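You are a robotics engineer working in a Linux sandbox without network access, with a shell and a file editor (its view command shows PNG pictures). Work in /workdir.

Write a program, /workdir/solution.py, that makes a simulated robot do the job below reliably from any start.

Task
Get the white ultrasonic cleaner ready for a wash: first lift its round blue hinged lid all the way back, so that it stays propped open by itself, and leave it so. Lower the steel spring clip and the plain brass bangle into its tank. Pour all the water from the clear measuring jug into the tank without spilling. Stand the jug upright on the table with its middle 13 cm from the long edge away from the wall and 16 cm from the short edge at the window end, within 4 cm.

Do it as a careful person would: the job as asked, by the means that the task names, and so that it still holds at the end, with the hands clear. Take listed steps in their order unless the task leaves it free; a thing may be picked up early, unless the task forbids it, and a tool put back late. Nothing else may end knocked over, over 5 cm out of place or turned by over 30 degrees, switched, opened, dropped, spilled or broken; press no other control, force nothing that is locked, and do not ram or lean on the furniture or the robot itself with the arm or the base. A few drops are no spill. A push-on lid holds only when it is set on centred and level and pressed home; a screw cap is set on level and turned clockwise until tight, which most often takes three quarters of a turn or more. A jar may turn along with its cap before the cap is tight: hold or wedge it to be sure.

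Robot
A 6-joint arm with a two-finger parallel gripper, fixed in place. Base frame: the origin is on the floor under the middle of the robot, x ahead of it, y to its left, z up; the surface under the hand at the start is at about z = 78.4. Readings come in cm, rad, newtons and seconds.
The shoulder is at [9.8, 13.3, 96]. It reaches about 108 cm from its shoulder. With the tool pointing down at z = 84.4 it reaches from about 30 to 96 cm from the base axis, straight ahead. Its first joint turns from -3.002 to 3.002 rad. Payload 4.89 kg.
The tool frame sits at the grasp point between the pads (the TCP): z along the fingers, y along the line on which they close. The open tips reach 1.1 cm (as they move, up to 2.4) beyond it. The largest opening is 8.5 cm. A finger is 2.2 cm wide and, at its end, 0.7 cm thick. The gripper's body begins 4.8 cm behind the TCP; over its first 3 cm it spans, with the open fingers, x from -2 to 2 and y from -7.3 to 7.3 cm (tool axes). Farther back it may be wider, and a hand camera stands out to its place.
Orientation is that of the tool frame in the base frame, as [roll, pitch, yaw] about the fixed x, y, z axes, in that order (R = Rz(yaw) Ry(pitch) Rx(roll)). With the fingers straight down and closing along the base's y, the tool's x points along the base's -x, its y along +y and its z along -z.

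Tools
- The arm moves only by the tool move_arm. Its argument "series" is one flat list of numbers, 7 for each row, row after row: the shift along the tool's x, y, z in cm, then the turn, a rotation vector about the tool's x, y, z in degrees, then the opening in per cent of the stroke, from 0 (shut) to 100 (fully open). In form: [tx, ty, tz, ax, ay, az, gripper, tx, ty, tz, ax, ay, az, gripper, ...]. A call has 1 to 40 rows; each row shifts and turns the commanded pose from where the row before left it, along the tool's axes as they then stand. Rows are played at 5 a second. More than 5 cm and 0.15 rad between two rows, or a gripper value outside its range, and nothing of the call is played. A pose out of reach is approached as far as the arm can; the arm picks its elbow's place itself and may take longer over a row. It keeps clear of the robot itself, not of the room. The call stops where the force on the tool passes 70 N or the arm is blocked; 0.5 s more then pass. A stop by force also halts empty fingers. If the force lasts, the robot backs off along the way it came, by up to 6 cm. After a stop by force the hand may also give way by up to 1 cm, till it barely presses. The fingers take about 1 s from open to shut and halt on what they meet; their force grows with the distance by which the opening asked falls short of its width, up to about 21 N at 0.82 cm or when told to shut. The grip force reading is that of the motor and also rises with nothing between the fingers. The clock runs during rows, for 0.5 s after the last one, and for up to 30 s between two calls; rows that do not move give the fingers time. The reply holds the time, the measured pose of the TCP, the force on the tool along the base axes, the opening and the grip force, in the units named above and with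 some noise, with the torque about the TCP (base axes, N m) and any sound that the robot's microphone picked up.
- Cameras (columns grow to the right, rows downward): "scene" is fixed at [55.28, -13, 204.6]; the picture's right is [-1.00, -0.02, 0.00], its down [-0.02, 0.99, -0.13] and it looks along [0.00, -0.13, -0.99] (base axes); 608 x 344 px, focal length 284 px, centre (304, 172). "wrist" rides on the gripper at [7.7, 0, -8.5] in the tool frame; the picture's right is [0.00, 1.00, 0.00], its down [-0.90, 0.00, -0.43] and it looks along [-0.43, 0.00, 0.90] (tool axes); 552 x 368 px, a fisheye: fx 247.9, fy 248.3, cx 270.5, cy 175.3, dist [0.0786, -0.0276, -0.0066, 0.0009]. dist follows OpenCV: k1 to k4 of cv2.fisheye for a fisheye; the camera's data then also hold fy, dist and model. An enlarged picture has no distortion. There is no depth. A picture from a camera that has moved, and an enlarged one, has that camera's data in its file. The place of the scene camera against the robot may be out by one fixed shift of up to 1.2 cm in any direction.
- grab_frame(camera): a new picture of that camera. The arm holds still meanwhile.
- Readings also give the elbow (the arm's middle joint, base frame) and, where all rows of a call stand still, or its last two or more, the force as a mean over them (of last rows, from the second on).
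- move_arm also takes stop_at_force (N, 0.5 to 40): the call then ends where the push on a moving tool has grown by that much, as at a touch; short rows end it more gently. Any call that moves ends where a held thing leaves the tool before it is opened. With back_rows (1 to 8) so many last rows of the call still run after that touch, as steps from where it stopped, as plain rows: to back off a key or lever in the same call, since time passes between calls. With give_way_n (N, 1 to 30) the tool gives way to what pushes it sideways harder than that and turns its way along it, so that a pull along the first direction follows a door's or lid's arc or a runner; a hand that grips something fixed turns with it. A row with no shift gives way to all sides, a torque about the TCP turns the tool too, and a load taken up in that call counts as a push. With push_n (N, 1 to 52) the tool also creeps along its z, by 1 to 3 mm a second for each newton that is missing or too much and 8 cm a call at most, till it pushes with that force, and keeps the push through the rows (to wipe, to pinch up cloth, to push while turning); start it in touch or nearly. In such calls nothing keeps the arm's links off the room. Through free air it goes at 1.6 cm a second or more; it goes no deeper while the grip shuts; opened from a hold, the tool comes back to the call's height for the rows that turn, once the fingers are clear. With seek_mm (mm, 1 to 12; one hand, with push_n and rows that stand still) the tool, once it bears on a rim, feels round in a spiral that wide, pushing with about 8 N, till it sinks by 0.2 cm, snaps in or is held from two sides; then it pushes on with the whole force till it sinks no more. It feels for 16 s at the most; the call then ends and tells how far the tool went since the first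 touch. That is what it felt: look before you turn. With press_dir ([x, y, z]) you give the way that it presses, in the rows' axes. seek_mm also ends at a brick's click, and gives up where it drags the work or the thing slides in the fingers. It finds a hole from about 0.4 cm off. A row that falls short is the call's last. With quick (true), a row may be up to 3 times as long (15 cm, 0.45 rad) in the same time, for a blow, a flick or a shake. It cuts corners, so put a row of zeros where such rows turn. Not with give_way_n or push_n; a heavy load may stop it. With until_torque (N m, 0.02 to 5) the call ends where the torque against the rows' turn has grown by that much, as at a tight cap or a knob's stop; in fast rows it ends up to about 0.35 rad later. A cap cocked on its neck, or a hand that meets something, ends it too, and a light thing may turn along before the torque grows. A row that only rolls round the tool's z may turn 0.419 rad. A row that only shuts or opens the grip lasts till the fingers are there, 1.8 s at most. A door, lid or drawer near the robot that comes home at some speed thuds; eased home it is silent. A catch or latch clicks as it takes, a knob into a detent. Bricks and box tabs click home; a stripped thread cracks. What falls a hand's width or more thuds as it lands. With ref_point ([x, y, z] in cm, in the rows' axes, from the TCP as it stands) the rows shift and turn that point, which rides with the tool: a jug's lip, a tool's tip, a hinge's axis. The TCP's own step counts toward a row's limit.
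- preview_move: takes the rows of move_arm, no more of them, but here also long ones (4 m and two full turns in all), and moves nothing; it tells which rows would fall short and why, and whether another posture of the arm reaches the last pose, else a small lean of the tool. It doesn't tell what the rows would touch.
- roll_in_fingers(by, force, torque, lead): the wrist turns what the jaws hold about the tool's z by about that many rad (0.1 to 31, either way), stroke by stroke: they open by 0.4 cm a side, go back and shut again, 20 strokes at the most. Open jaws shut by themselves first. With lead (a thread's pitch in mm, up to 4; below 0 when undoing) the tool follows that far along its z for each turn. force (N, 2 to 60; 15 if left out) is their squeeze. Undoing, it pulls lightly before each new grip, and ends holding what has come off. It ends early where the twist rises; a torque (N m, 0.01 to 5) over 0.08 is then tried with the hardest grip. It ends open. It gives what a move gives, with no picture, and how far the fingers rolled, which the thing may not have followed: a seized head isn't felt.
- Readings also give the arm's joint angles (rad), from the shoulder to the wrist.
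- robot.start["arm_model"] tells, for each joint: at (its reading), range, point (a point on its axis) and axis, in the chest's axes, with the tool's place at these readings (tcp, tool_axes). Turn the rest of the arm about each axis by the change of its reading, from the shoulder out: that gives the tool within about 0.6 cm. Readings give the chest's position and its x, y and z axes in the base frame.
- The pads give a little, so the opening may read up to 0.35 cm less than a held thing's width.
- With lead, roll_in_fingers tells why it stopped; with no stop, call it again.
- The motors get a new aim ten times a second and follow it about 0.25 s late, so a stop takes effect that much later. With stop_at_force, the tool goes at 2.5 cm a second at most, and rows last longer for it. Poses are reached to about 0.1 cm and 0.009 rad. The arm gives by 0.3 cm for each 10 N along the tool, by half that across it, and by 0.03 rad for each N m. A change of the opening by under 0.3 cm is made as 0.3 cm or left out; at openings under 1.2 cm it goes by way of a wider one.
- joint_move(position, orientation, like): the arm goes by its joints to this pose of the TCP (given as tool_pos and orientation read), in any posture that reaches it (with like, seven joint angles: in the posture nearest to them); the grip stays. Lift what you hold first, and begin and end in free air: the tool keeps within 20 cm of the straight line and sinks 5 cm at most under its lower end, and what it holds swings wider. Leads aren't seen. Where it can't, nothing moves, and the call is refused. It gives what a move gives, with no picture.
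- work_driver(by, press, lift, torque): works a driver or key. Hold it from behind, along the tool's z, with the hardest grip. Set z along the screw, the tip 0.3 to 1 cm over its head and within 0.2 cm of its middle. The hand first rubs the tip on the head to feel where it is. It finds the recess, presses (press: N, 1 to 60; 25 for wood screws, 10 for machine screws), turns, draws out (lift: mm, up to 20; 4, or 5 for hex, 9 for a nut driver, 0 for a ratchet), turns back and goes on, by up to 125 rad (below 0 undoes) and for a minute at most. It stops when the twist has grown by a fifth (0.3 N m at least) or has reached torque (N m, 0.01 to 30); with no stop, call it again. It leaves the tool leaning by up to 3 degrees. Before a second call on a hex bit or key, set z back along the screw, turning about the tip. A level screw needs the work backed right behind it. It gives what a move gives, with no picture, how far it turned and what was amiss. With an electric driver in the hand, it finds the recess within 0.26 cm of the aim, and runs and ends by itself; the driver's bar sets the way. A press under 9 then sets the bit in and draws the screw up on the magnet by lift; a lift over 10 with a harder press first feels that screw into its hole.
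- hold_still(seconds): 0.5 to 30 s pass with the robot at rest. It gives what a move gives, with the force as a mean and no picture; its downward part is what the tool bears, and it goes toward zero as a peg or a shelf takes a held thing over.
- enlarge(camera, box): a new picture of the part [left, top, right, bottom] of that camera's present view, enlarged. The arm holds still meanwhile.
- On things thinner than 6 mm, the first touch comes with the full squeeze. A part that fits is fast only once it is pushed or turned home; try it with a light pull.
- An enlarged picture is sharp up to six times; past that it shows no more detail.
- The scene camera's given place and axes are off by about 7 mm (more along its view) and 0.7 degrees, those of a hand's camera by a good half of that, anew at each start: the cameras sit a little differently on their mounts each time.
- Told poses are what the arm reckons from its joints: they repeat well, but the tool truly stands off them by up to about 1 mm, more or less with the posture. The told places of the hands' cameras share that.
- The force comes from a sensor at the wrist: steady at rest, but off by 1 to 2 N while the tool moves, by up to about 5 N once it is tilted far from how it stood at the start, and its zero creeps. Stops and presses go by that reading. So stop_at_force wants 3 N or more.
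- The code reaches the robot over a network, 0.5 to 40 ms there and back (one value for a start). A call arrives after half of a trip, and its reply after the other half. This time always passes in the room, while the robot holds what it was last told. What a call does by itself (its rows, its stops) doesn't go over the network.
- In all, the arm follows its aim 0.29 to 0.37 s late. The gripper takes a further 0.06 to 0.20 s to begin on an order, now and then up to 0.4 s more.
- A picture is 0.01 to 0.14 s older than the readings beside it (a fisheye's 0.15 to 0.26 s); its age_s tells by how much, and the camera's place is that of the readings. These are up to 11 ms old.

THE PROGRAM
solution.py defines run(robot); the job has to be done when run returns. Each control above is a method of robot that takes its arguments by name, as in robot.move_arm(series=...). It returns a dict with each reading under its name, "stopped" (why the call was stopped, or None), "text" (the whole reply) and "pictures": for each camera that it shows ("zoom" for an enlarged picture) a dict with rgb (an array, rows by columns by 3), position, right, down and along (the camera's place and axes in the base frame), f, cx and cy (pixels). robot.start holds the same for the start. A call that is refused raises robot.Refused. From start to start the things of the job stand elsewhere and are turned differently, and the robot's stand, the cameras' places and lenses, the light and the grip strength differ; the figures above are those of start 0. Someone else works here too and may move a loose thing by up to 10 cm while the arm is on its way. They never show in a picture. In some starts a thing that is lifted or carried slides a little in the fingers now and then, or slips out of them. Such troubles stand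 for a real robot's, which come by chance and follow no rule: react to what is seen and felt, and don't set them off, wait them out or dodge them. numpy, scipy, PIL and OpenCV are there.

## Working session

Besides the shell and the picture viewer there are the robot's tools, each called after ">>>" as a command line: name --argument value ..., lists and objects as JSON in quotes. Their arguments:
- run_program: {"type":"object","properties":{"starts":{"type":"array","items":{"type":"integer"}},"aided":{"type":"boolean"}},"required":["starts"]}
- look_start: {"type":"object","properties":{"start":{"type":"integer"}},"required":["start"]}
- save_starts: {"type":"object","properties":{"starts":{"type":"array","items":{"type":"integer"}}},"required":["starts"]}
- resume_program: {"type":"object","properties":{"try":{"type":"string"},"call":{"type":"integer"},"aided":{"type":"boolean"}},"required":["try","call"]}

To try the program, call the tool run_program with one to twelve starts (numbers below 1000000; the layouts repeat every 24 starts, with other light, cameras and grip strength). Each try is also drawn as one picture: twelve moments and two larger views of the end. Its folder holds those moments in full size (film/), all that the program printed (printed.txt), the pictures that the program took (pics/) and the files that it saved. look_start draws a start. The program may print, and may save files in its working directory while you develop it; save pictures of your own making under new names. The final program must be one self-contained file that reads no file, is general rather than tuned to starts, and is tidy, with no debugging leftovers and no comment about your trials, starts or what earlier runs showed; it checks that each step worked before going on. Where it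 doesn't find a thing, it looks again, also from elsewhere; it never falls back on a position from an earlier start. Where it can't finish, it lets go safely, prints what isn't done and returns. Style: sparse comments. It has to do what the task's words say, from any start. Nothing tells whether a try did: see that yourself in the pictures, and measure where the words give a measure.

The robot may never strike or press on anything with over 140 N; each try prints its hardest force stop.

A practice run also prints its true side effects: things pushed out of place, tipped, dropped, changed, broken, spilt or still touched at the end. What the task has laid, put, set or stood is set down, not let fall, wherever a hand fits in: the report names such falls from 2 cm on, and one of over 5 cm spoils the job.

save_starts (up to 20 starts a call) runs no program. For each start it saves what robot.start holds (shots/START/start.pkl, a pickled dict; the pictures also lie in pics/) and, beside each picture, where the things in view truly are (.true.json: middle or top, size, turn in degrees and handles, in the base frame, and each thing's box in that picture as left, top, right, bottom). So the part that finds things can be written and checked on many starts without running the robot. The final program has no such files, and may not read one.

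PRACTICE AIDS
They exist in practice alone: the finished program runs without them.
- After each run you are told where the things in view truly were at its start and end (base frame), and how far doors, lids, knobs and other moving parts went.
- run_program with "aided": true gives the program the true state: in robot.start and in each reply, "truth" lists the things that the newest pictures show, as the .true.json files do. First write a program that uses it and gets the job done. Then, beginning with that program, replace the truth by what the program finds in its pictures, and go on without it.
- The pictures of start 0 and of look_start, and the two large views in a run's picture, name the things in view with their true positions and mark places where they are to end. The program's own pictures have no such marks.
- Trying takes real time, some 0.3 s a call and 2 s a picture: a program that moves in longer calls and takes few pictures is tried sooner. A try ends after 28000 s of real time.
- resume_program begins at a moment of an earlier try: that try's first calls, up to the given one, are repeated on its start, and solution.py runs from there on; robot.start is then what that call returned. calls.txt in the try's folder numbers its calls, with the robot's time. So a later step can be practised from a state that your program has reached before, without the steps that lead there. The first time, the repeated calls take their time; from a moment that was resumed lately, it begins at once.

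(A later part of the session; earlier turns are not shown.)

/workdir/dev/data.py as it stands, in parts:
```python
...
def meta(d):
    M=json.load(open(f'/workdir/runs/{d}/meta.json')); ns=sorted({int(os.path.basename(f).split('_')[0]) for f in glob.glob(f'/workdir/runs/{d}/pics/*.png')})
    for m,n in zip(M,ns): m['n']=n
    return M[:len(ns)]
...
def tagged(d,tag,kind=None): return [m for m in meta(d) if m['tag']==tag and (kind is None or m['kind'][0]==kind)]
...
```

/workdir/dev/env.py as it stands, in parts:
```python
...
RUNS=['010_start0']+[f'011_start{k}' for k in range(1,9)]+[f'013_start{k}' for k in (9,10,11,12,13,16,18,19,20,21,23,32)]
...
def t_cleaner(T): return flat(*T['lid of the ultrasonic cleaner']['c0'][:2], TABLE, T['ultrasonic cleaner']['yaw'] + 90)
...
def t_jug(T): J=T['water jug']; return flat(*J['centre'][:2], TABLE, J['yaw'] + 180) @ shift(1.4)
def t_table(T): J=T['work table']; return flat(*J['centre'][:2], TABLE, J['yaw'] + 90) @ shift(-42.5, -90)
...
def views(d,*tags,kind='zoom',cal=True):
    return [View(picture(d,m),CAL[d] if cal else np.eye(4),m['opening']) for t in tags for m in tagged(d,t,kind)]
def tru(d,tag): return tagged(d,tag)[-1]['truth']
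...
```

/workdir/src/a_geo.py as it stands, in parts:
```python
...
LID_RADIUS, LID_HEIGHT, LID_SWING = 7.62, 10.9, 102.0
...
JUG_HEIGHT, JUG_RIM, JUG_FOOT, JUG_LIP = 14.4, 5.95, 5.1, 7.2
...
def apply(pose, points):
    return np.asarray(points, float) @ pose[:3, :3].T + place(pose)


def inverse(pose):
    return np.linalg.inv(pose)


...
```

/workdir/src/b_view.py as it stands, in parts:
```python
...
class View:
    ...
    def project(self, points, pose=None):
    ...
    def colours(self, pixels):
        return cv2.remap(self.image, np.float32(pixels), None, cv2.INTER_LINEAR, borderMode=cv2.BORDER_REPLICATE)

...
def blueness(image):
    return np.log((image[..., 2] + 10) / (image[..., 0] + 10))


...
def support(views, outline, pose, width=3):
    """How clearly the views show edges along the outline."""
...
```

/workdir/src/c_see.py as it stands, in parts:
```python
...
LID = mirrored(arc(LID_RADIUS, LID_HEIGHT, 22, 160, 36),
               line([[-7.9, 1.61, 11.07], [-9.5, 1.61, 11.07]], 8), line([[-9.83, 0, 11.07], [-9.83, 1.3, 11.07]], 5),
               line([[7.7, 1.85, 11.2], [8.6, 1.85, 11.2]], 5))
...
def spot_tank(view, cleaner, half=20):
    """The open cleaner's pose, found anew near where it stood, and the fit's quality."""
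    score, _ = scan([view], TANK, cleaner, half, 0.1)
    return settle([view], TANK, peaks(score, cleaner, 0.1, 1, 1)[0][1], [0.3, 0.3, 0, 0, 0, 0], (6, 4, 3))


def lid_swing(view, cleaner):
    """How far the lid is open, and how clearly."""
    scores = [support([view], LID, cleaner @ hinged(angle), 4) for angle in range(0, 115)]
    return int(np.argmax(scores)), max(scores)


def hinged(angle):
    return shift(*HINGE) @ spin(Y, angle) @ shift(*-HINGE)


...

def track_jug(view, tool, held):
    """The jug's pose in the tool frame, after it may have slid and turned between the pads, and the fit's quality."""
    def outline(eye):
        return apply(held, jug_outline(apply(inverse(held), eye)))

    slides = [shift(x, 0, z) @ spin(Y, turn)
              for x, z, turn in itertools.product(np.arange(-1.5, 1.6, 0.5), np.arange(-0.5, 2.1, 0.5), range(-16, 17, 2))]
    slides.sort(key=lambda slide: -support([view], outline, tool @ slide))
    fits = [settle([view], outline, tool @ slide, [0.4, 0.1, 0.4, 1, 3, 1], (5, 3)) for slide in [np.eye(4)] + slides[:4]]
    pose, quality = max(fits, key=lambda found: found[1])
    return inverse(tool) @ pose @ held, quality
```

```bash
cd /workdir && cat dev/held.py; python dev/held.py runs/011_start* runs/013_start* 2>&1 | cut -c1-260 | head -70; for r in 013_start9 014_start9 015_start9 016_start9; do echo == $r; ls runs/$r | tr '\n' ' '; tail -12 runs/$r/printed.txt | cut -c1-200; done
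```

```text
import sys,re
for d in sys.argv[1:]:
    print('==',d); cur=None; last={}; out=[]
    for l in open(d+'/log.txt'):
        m=re.match(r'  \[(\d+) (\S+) t([\d.]+) \[.*?\] op ([\d.-]+)\](.*)',l)
        if m:
            cur=m.groups()
            if cur[4].strip() and 'changed by as much' not in cur[4]: print('   ',cur[0],cur[1],cur[4][:200])
            continue
        m=re.match(r'        (spring clip|brass bangle|water jug) \[(.*?)\] yaw (\S+) tilt (\S+) now None \| in tool \[(.*?)\]',l)
        if m:
            p=[float(x) for x in m[5].split()]; k=m[1]; w=[float(x) for x in m[2].split(',')]
            near=sum(x*x for x in p)<100
            if near and (k not in last or max(abs(a-b) for a,b in zip(p,last[k]))>0.25):
                print('   ',cur[0],'t'+cur[2],'op',cur[3],k,p,'tilt',m[4],'z',w[2]); last[k]=p
            elif not near and cur[0]!='0' and k+'w' in last and max(abs(a-b) for a,b in zip(w,last[k+'w']))>1: print('    FAR MOVE',cur[:3],k,last[k+'w'],w,p)
            last[k+'w']=w
== runs/011_start1
    80 t107.3 op 2.24 spring clip [2.0, 0.3, 2.2] tilt 1 z 81.8
    109 t142.7 op 1.03 brass bangle [0.1, -2.8, 2.3] tilt 0 z 78.4
    120 t156.5 op 2.09 brass bangle [0.0, -2.6, 3.8] tilt 13 z 83.6
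    144 t189.8 op 0.68 water jug [3.9, 5.2, 4.1] tilt 1 z 85.3
    151 t200.4 op 0.55 water jug [3.5, 5.2, 4.6] tilt 3 z 98.4
    180 t249.9 op 4.29 water jug [3.4, 5.2, 4.9] tilt 0 z 85.2
== runs/011_start2
    84 t116.2 op 2.25 spring clip [1.8, 0.3, 2.4] tilt 3 z 92.5
    91 t127.5 op 3.60 spring clip [1.7, 0.3, 2.7] tilt 1 z 82.8
    109 t147.7 op 1.08 brass bangle [-0.1, -3.0, 2.3] tilt 0 z 78.4
    120 t161.4 op 2.13 brass bangle [-0.3, -2.7, 3.7] tilt 13 z 83.6
    144 t200.6 op 0.72 water jug [3.8, 5.2, 4.1] tilt 1 z 85.3
    171 t248.2 op 0.63 water jug [3.5, 5.2, 4.3] tilt 3 z 98.7
    179 t260.2 op 0.60 water jug [3.2, 5.3, 4.5] tilt 6 z 85.5
    180 t261.7 op 4.29 water jug [2.7, 4.9, 5.1] tilt 0 z 85.2
== runs/011_start3
    79 t110.0 op 2.33 spring clip [2.0, 0.3, 2.1] tilt 1 z 78.8
    109 t149.4 op 1.11 brass bangle [0.0, -3.0, 2.2] tilt 0 z 78.4
    120 t163.5 op 2.11 brass bangle [-0.2, -2.8, 3.7] tilt 13 z 83.6
    144 t198.8 op 0.67 water jug [3.8, 5.1, 4.1] tilt 1 z 85.3
    151 t209.2 op 0.59 water jug [3.6, 5.3, 4.5] tilt 1 z 98.5
    171 t246.4 op 0.55 water jug [3.3, 5.3, 4.7] tilt 5 z 98.4
    180 t259.6 op 4.29 water jug [2.8, 5.1, 5.3] tilt 0 z 85.2
== runs/011_start4
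    79 t110.7 op 2.24 spring clip [2.0, 0.3, 2.1] tilt 1 z 78.8
    109 t149.0 op 1.05 brass bangle [-0.1, -2.9, 2.3] tilt 0 z 78.4
    120 t163.2 op 2.13 brass bangle [-0.2, -2.7, 3.8] tilt 13 z 83.6
    144 t198.9 op 0.68 water jug [3.8, 5.2, 4.0] tilt 1 z 85.3
    151 t209.3 op 0.57 water jug [3.5, 5.3, 4.8] tilt 4 z 98.3
    162 t232.7 op 0.57 water jug [3.2, 5.4, 4.8] tilt 87 z 100.0
    174 t252.0 op 0.49 water jug [2.7, 5.5, 5.3] tilt 14 z 98.1
    175 t253.7 op 0.43 water jug [2.3, 5.5, 5.4] tilt 17 z 87.3
    180 t259.4 op 4.29 water jug [1.0, 4.2, 6.9] tilt 0 z 85.2
== runs/011_start5
    80 t110.6 op 2.32 spring clip [1.8, 0.4, 2.2] tilt 1 z 81.8
    91 t127.0 op 3.60 spring clip [1.6, 0.3, 2.5] tilt 1 z 82.8
    109 t148.1 op 1.15 brass bangle [-0.1, -2.9, 2.3] tilt 0 z 78.4
    118 t160.6 op 1.09 spring clip [0.7, -1.6, 4.4] tilt 1 z 82.8
    120 t162.7 op 2.08 brass bangle [-0.3, -2.8, 3.7] tilt 13 z 83.6
    144 t198.2 op 0.72 water jug [3.8, 5.2, 4.1] tilt 0 z 85.3
== runs/011_start6
    79 t107.8 op 2.32 spring clip [1.9, 0.3, 2.3] tilt 1 z 78.8
    109 t144.6 op 1.08 brass bangle [0.1, -2.8, 2.3] tilt 0 z 78.4
    120 t158.3 op 2.16 brass bangle [0.1, -2.7, 3.8] tilt 13 z 83.7
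    144 t192.2 op 0.76 water jug [4.1, -5.0, 3.9] tilt 1 z 85.3
    180 t246.3 op 0.72 water jug [3.9, 5.1, 4.0] tilt 1 z 85.3
== runs/011_start7
    79 t106.7 op 2.28 spring clip [1.9, 0.3, 2.2] tilt 1 z 78.8
    109 t143.5 op 1.16 brass bangle [0.0, -2.9, 2.3] tilt 0 z 78.4
    120 t156.5 op 2.16 brass bangle [-0.2, -2.7, 3.9] tilt 13 z 83.6
    144 t190.8 op 0.68 water jug [3.8, 5.1, 4.1] tilt 1 z 85.3
    151 t201.0 op 0.60 water jug [3.5, 5.2, 4.5] tilt 2 z 98.5
    180 t250.8 op 4.28 water jug [3.4, 5.1, 4.9] tilt 0 z 85.2
== runs/011_start8
    80 t110.0 op 2.24 spring clip [1.9, 0.3, 2.2] tilt 1 z 81.8
    91 t126.4 op 3.60 spring clip [1.7, 0.4, 2.5] tilt 1 z 82.8
    106 move_arm  out of reach, approached as far as the arm can=row 1 (row 1: the arm would meet the robot's body; short by 1.1 cm and 0.0 rad)
    107 move_arm  out of reach, approached as far as the arm can=row 1 (row 1: the arm would meet the robot's body; short by 0.4 cm and 0.0 rad)
    127 move_arm  out of reach, approached as far as the arm can=row 1 (row 1: the arm would meet the robot's body; short by 1.1 cm and 0.0 rad)
    128 move_arm  out of reach, approached as far as the arm can=row 2 (row 2: the arm would meet the robot's body; short by 0.4 cm and 0.0 rad)
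    148 move_arm  out of reach, approached as far as the arm can=row 1 (row 1: the arm would meet the robot's body; short by 1.1 cm and 0.0 rad)
    149 move_arm  out of reach, approached as far as the arm can=row 1 (row 1: the arm would meet the robot's body; short by 0.4 cm and 0.0 rad)
    169 move_arm  out of reach, approached as far as the arm can=row 1 (row 1: the arm would meet the robot's body; short by 1.2 cm and 0.0 rad)
    170 move_arm  out of reach, approached as far as the arm can=row 1 (row 1: the arm would meet the robot's body; short by 0.3 cm and 0.0 rad)
    190 move_arm  out of reach, approached as far as the arm can=row 1 (row 1: the arm would meet the robot's body; short by 1.2 cm and 0.0 rad)
    191 move_arm  out of reach, approached as far as the arm can=row 1 (row 1: the arm would meet the robot's body; short by 0.3 cm and 0.0 rad)
== runs/013_start10
    80 t107.3 op 2.27 spring clip [1.9, 0.3, 2.0] tilt 1 z 81.8
    81 t108.7 op 2.27 spring clip [1.7, 0.4, 2.3] tilt 5 z 92.7
== 013_start9
calls.txt film film.png log.txt meta.json pics printed.txt solution.py !! travel failed [67.4 29.4 95. ] [ 0.25  0.5   1.44  1.94  1.57 -0.54] stopped in row 12: the held thing left the tool; the commanded pose is now the
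LOST in carry
!! FAILED no grasp
== 014_start9
calls.txt film film.png log.txt meta.json pics printed.txt solution.py move t 217.0 1.04 [ 0.1 -2.9  2.3] 1 None
move t 219.1 1.04 [ 0.1 -2.9  2.4] 0 None
move t 221.3 1.04 [ 0.1 -2.9  2.3] 0 None
move t 223.4 1.04 [ 0.1 -2.9  2.3] 1 None
move t 225.5 1.04 [ 0.1 -2.9  2.3] 1 None
move t 227.6 1.04 [ 0.1 -3.   2.4] 1 None
move t 229.7 1.04 [ 0.2 -2.9  2.3] 1 None
move t 231.8 1.04 [ 0.2 -2.9  2.3] 1 None
move t 233.8 0.0 [ -5.4 -12.2  11.7] 180 stopped in row 5: the held thing left the tool; th
grip z 80.45 t 242.1 1.04 [-0.1 -2.9  2.1] 180 None
move t 244.3 1.04 [-0.1 -2.9  2.4] 179 None
tank t 250.9 0.0 [  9.9 -25.9  12.3] 180 stopped in row 21: the force on the tool changed b
== 015_start9
calls.txt film film.png log.txt meta.json pics printed.txt solution.py in t 158.9 2.52 [68.7, 28.1, 83.7] [-0.6  0.3 16.2] 15 None
grip z 87.10 t 166.6 0.0 [68.8, 28.0, 83.6] [ 0.1 -2.9  3.5] 14 None
up t 167.4 0.0 [68.8, 28.0, 83.6] [ 0.1 -2.9  6.3] 14 stopped in row 1: the held thing left the tool; th
down t 169.8 0.0 [68.8, 28.0, 83.6] [ 0.1 -2.9  3.5] 14 stopped in row 9: the force on the tool changed by
end t 172.8 2.08 [68.8, 28.0, 83.6] [ 0.1 -2.8 23.5] 14 None
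== 016_start9
calls.txt film film.png log.txt meta.json pics printed.txt solution.py grip z 80.40 t 167.2 0.91 [36.6, 17.6, 78.4] [ 0.  -2.9  2. ] 0 None
tank t 172.8 0.91 [69.5, 27.4, 84.1] [-0.  -2.9  2.1] 0 stopped in row 10: the force on the tool changed b
end t 175.8 2.16 [69.9, 27.2, 83.7] [-0.2 -3.5 21.4] 14 None
```

```bash
cd /workdir && cat dev/x4.py; grep -h "touch\|weight\|jug lift\|jug down\|lid force\|grip" runs/013_start1[0-3]/log.txt | grep -v "^  \[" | cut -c1-110 | head -50; python - <<'EOF'
exec(open('/workdir/dev/env.py').read())
T=meta('013_start10')[-1]['truth']; tb=t_table(T)
for k,t in T.items():
    if 'centre' in t: print(k[:34].ljust(34),apply(inverse(tb),t['centre']).round(1),t.get('size'),t.get('foot_top_z'))
EOF
```

```text
def run(robot):
    r=Spy(robot); robot.start['pictures']=r.grab_frame(camera='wrist')['pictures']
    h=Hand(r); h.grip=35
    def rep(t):
        J=r.T['brass bangle']; print(t,'t',r.state['t'],h.opening,J['centre'],np.round(apply(inverse(h.pose),J['centre']),1),J['tilt'],h.stopped and h.stopped[:50])
    cl=flat(68.5,27.5,78,45); over=cl@downward(.6,2.1,15,180)
    for k in range(3):
        h.set_grip(35); h.follow([at_height(h.pose,97)]); h.glance(); B=r.T['brass bangle']['centre']
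        g=flat(*B[:2],TABLE,135)@downward(BANGLE_RADIUS,0,FINGERTIP,90)
        h.follow([shift(z=12)@g,shift(z=1)@g]); h.feel(shift(z=-1)@g); h.set_grip(0); rep('grip z %.2f'%h.pose[2,3])
        if h.follow([at_height(h.pose,93),over,at_height(over,89)]): break
    h.feel(at_height(over,84)); rep('tank'); h.set_grip(25); h.follow([at_height(over,105)]); rep('end')
    r.close()
tab grip 3.19
lid force [-1.64, -1.92, 0.78]
touch True -0.34
clip grip 2.27
tank touch True 85.29 2.27
touch True -0.11
bangle grip 1.15
tank touch True 86.23 1.15
jug grip False 0.53
jug lift True 0.53  [ 0.13 -0.04 -3.04] [ 0.13  0.12 -0.01]
jug down True 0.76
weight [ 0.3  -0.45  2.2 ]
jug grip False 0.64
jug lift True 0.64  [-0.12  0.25 -2.95] [ 0.03  0.18 -0.03]
jug down True 0.9
weight [-0.54 -0.27  0.94]
tab grip 3.2
lid force [0.42, -4.0, 3.2]
touch True -0.19
clip grip 2.3
tank touch True 85.07 2.26
touch True -0.01
bangle grip 1.09
tank touch True 86.39 1.05
jug grip False 0.94
jug lift True 0.9  [ 0.36  0.02 -3.51] [-0.08 -0.13 -0.03]
jug down True 0.47
weight [ 0.74 -0.76  0.89]
tab grip 3.2
lid force [-2.2, 2.47, 5.24]
touch True -0.25
clip grip 2.32
tank touch True 84.88 2.32
touch True -0.07
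bangle grip 1.0
tank touch True 86.36 0.96
jug grip False 0.84
jug lift True 0.8  [ 1.11  0.11 -3.02] [-0.11  0.21 -0.04]
jug down True 0.65
weight [ 0.07 -0.03  1.89]
tab grip 3.19
lid force [-3.16, -0.26, 4.04]
touch True -0.14
clip grip 2.33
tank touch True 85.66 2.29
touch True -0.01
bangle grip 1.05
tank touch True 86.45 0.99
jug grip False 0.65
jug lift True 0.65  [-0.11  0.38 -2.93] [-0.03  0.11  0.  ]
lid of the ultrasonic cleaner      [52.8 41.  19.2] None None
spring clip                        [43.  40.8  4.8] [8.2, 6.3, 0.6] [82.4, 83.2]
ultrasonic cleaner                 [41.6 41.   5.3] [15.2, 20.4, 10.7] [78.0, 88.7]
brass bangle                       [43.5 39.8  5.7] [7.0, 6.7, 0.8] [82.6, 84.9]
water jug                          [12.5 14.6  7.2] [17.3, 12.0, 14.5] [78.0, 92.5]
work table                         [ 42.5  90.  -39. ] [180.0, 85.0, 78.0] [0.0, 78.0]
lid                                [31.5 26.   9.4] [6.1, 6.1, 1.5] [86.6, 88.1]
start key of the ultrasonic cleane [33.3 41.   5.1] None None
bead scale tare button             [30.4 56.   2.3] None None
jar of wooden beads                [31.5 26.   4.9] [7.2, 7.2, 9.8] [78.0, 87.8]
bead scale                         [39.  61.5  1.3] [17.0, 22.0, 1.8] [78.4, 80.2]
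jar of turquoise glass beads       [31.5 16.5  4.9] [7.2, 7.2, 9.8] [78.0, 87.8]
bead spoon                         [61.  54.   1.1] [14.0, 2.9, 1.4] [78.4, 79.8]
ultrasonic cleaner cord            [67.1 39.   0.8] None None
half strung turquoise bangle       [57.6 63.   0.8] [6.5, 6.3, 0.8] [78.4, 79.2]
weighing cup                       [31.5  7.   3.8] [8.4, 8.2, 7.5] [78.0, 85.5]
pale pink glass bead               [36.3 79.   1.1] [1.0, 1.0, 1.0] [78.5, 79.8]
spool of purple and white waxed th [41.1 84.4  2.5] [9.1, 3.8, 3.8] [78.6, 82.5]
banded hank of black cord          [47.1 81.6  2.9] [1.9, 7.4, 1.5] [80.1, 81.6]
short piece of tan leather cord    [49.2 85.5  3.7] None None
copper brown leather cord          [49.2 85.4  3.6] None None
bead box                           [43.  90.   2.5] [24.0, 17.0, 4.2] [78.4, 82.6]
tied coil of black cord            [49.1 85.1  2.1] [4.4, 3.5, 2.9] [78.6, 81.5]
spool of rust brown waxed thread   [41.  94.5  2.5] [9.2, 3.8, 3.8] [78.6, 82.4]
trinket dish                       [ 35.  115.    1.6] [11.0, 11.0, 2.4] [78.4, 80.8]
silver flower link                 [35.8 98.5  0.7] [2.0, 1.4, 0.1] [78.6, 78.7]
wide silver ring                   [ 42.5 110.    0.7] [2.9, 2.8, 0.6] [78.4, 79.0]
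peacock blue pearl                 [37.5 89.8  1.2] [0.6, 0.5, 0.4] [78.9, 79.4]
start key of the UV lamp           [ 36.5 132.5   8.9] None None
pink thread end                    [30.1 96.3  0.4] None None
blue tape measure                  [46.7 99.6  1.3] None None
spool of black waxed thread        [45.1 92.2  2.4] [9.1, 3.5, 3.5] [78.6, 82.1]
order card                         [ 49.5 115.5   0.4] [12.7, 7.6, 0.0] [78.4, 78.4]
silver moon charm                  [36.7 96.3  0.8] [1.6, 1.3, 0.1] [78.7, 78.9]
ultrasonic cleaner plug            [85.8 38.   8. ] [3.6, 4.0, 4.3] [84.0, 88.0]
desk lamp                          [73.5 17.9 22.8] [17.0, 37.4, 45.6] [78.0, 123.6]
jaw of the spring clip             [42.2 40.2  5.7] None None
blue lid of the bead box           [60.6 89.7  0.8] [24.1, 17.6, 0.7] [78.4, 79.1]
polishing cloth                    [73.2 63.   0.5] None None
desk lamp switch                   [68.8 10.7  2.2] None None
desk lamp plug                     [85.8 26.   8. ] [3.6, 4.0, 4.3] [84.0, 88.0]
desk lamp cord                     [79.9 22.8  1. ] None None
```

```bash
cd /workdir && python - <<'EOF'
s=open('src/c_see.py').read()
a=s.index('def lid_swing'); b=s.index('def hinged')
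s=s[:a]+'''def lid_swing(view, cleaner):
    """How far the lid is open, and how clearly."""
    face = np.stack([arc(radius, LID_HEIGHT)[:, 0] for radius in (2, 4, 6, 7)])
    scores = [support([view], LID, pose, 4) * np.mean(blueness(view.colours(view.project(apply(pose, face)))) > 0.2)
              for pose in (cleaner @ hinged(angle) for angle in range(115))]
    return int(np.argmax(scores)), max(scores)


'''+s[b:]
s=s.replace('''def track_jug''','''def water_tint(views, jug):
    """How much bluer the jug's bottom looks than the table round it."""
    bottom, round_it = (apply(jug, arc(radius, 0.5)) for radius in (3.0, JUG_FOOT + 1.5))
    return float(np.median([np.median(blueness(view.colours(view.project(bottom))))
                            - np.median(blueness(view.colours(view.project(round_it)))) for view in views]))


def track_jug''')
open('src/c_see.py','w').write(s)
EOF
cat > dev/v11.py <<'EOF'
exec(open('/workdir/dev/env.py').read())
for d in RUNS[1:]:
    C=t_cleaner(tru(d,'lid0')); v=views(d,'open')[0]; c,q=spot_tank(v,C); o='%s lid %d %.2f true %.1f'%(d,*lid_swing(v,c),tru(d,'open')['lid of the ultrasonic cleaner']['now'])
    o+=' shut %d %.2f'%lid_swing(views(d,'lid2')[0],C)
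    for tag in ('jug','end'):
        if not tagged(d,tag+'0'): continue
        J=t_jug(tagged(d,tag+'0')[0]['truth']); o+=' %s %.3f'%(tag,water_tint([views(d,tag+k)[0] for k in '012'],J))
    print(o)
EOF
python dev/v11.py
```

```text
011_start1 lid 103 0.60 true 101.4 shut 1 0.82 jug 0.220 end 0.097
011_start2 lid 100 0.58 true 101.9 shut 0 0.82 jug 0.210 end 0.085
011_start3 lid 102 0.60 true 101.9 shut 0 0.84 jug 0.217 end 0.094
011_start4 lid 99 0.63 true 101.7 shut 0 0.83 jug 0.195 end 0.070
011_start5 lid 99 0.57 true 102.0 shut 0 0.82 jug 0.164 end 0.099
011_start6 lid 101 0.58 true 102.0 shut 1 0.81 jug 0.153 end 0.084
011_start7 lid 101 0.57 true 101.8 shut 0 0.82 jug 0.209 end 0.088
011_start8 lid 98 0.57 true 101.5 shut 1 0.82
013_start9 lid 102 0.59 true 102.0 shut 0 0.82
013_start10 lid 100 0.59 true 101.8 shut 0 0.83 jug 0.202 end 0.084
013_start11 lid 99 0.59 true 102.0 shut 0 0.82 jug 0.201 end 0.087
013_start12 lid 103 0.59 true 101.5 shut 0 0.82 jug 0.212 end 0.088
013_start13 lid 103 0.60 true 102.0 shut 0 0.82 jug 0.218 end 0.099
013_start16 lid 99 0.56 true 102.0 shut 0 0.83 jug 0.198 end 0.088
013_start18 lid 102 0.59 true 102.0 shut 1 0.84 jug 0.207 end 0.078
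013_start19 lid 104 0.60 true 101.7 shut 0 0.84 jug 0.216 end 0.083
013_start20 lid 98 0.61 true 101.9 shut 2 0.82 jug 0.194 end 0.087
013_start21 lid 103 0.60 true 102.0 shut 0 0.82 jug 0.112 end 0.079
013_start23 lid 102 0.59 true 102.0 shut 0 0.83 jug 0.196 end 0.090
013_start32 lid 101 0.59 true 101.7 shut 0 0.80 jug 0.210 end 0.082
```

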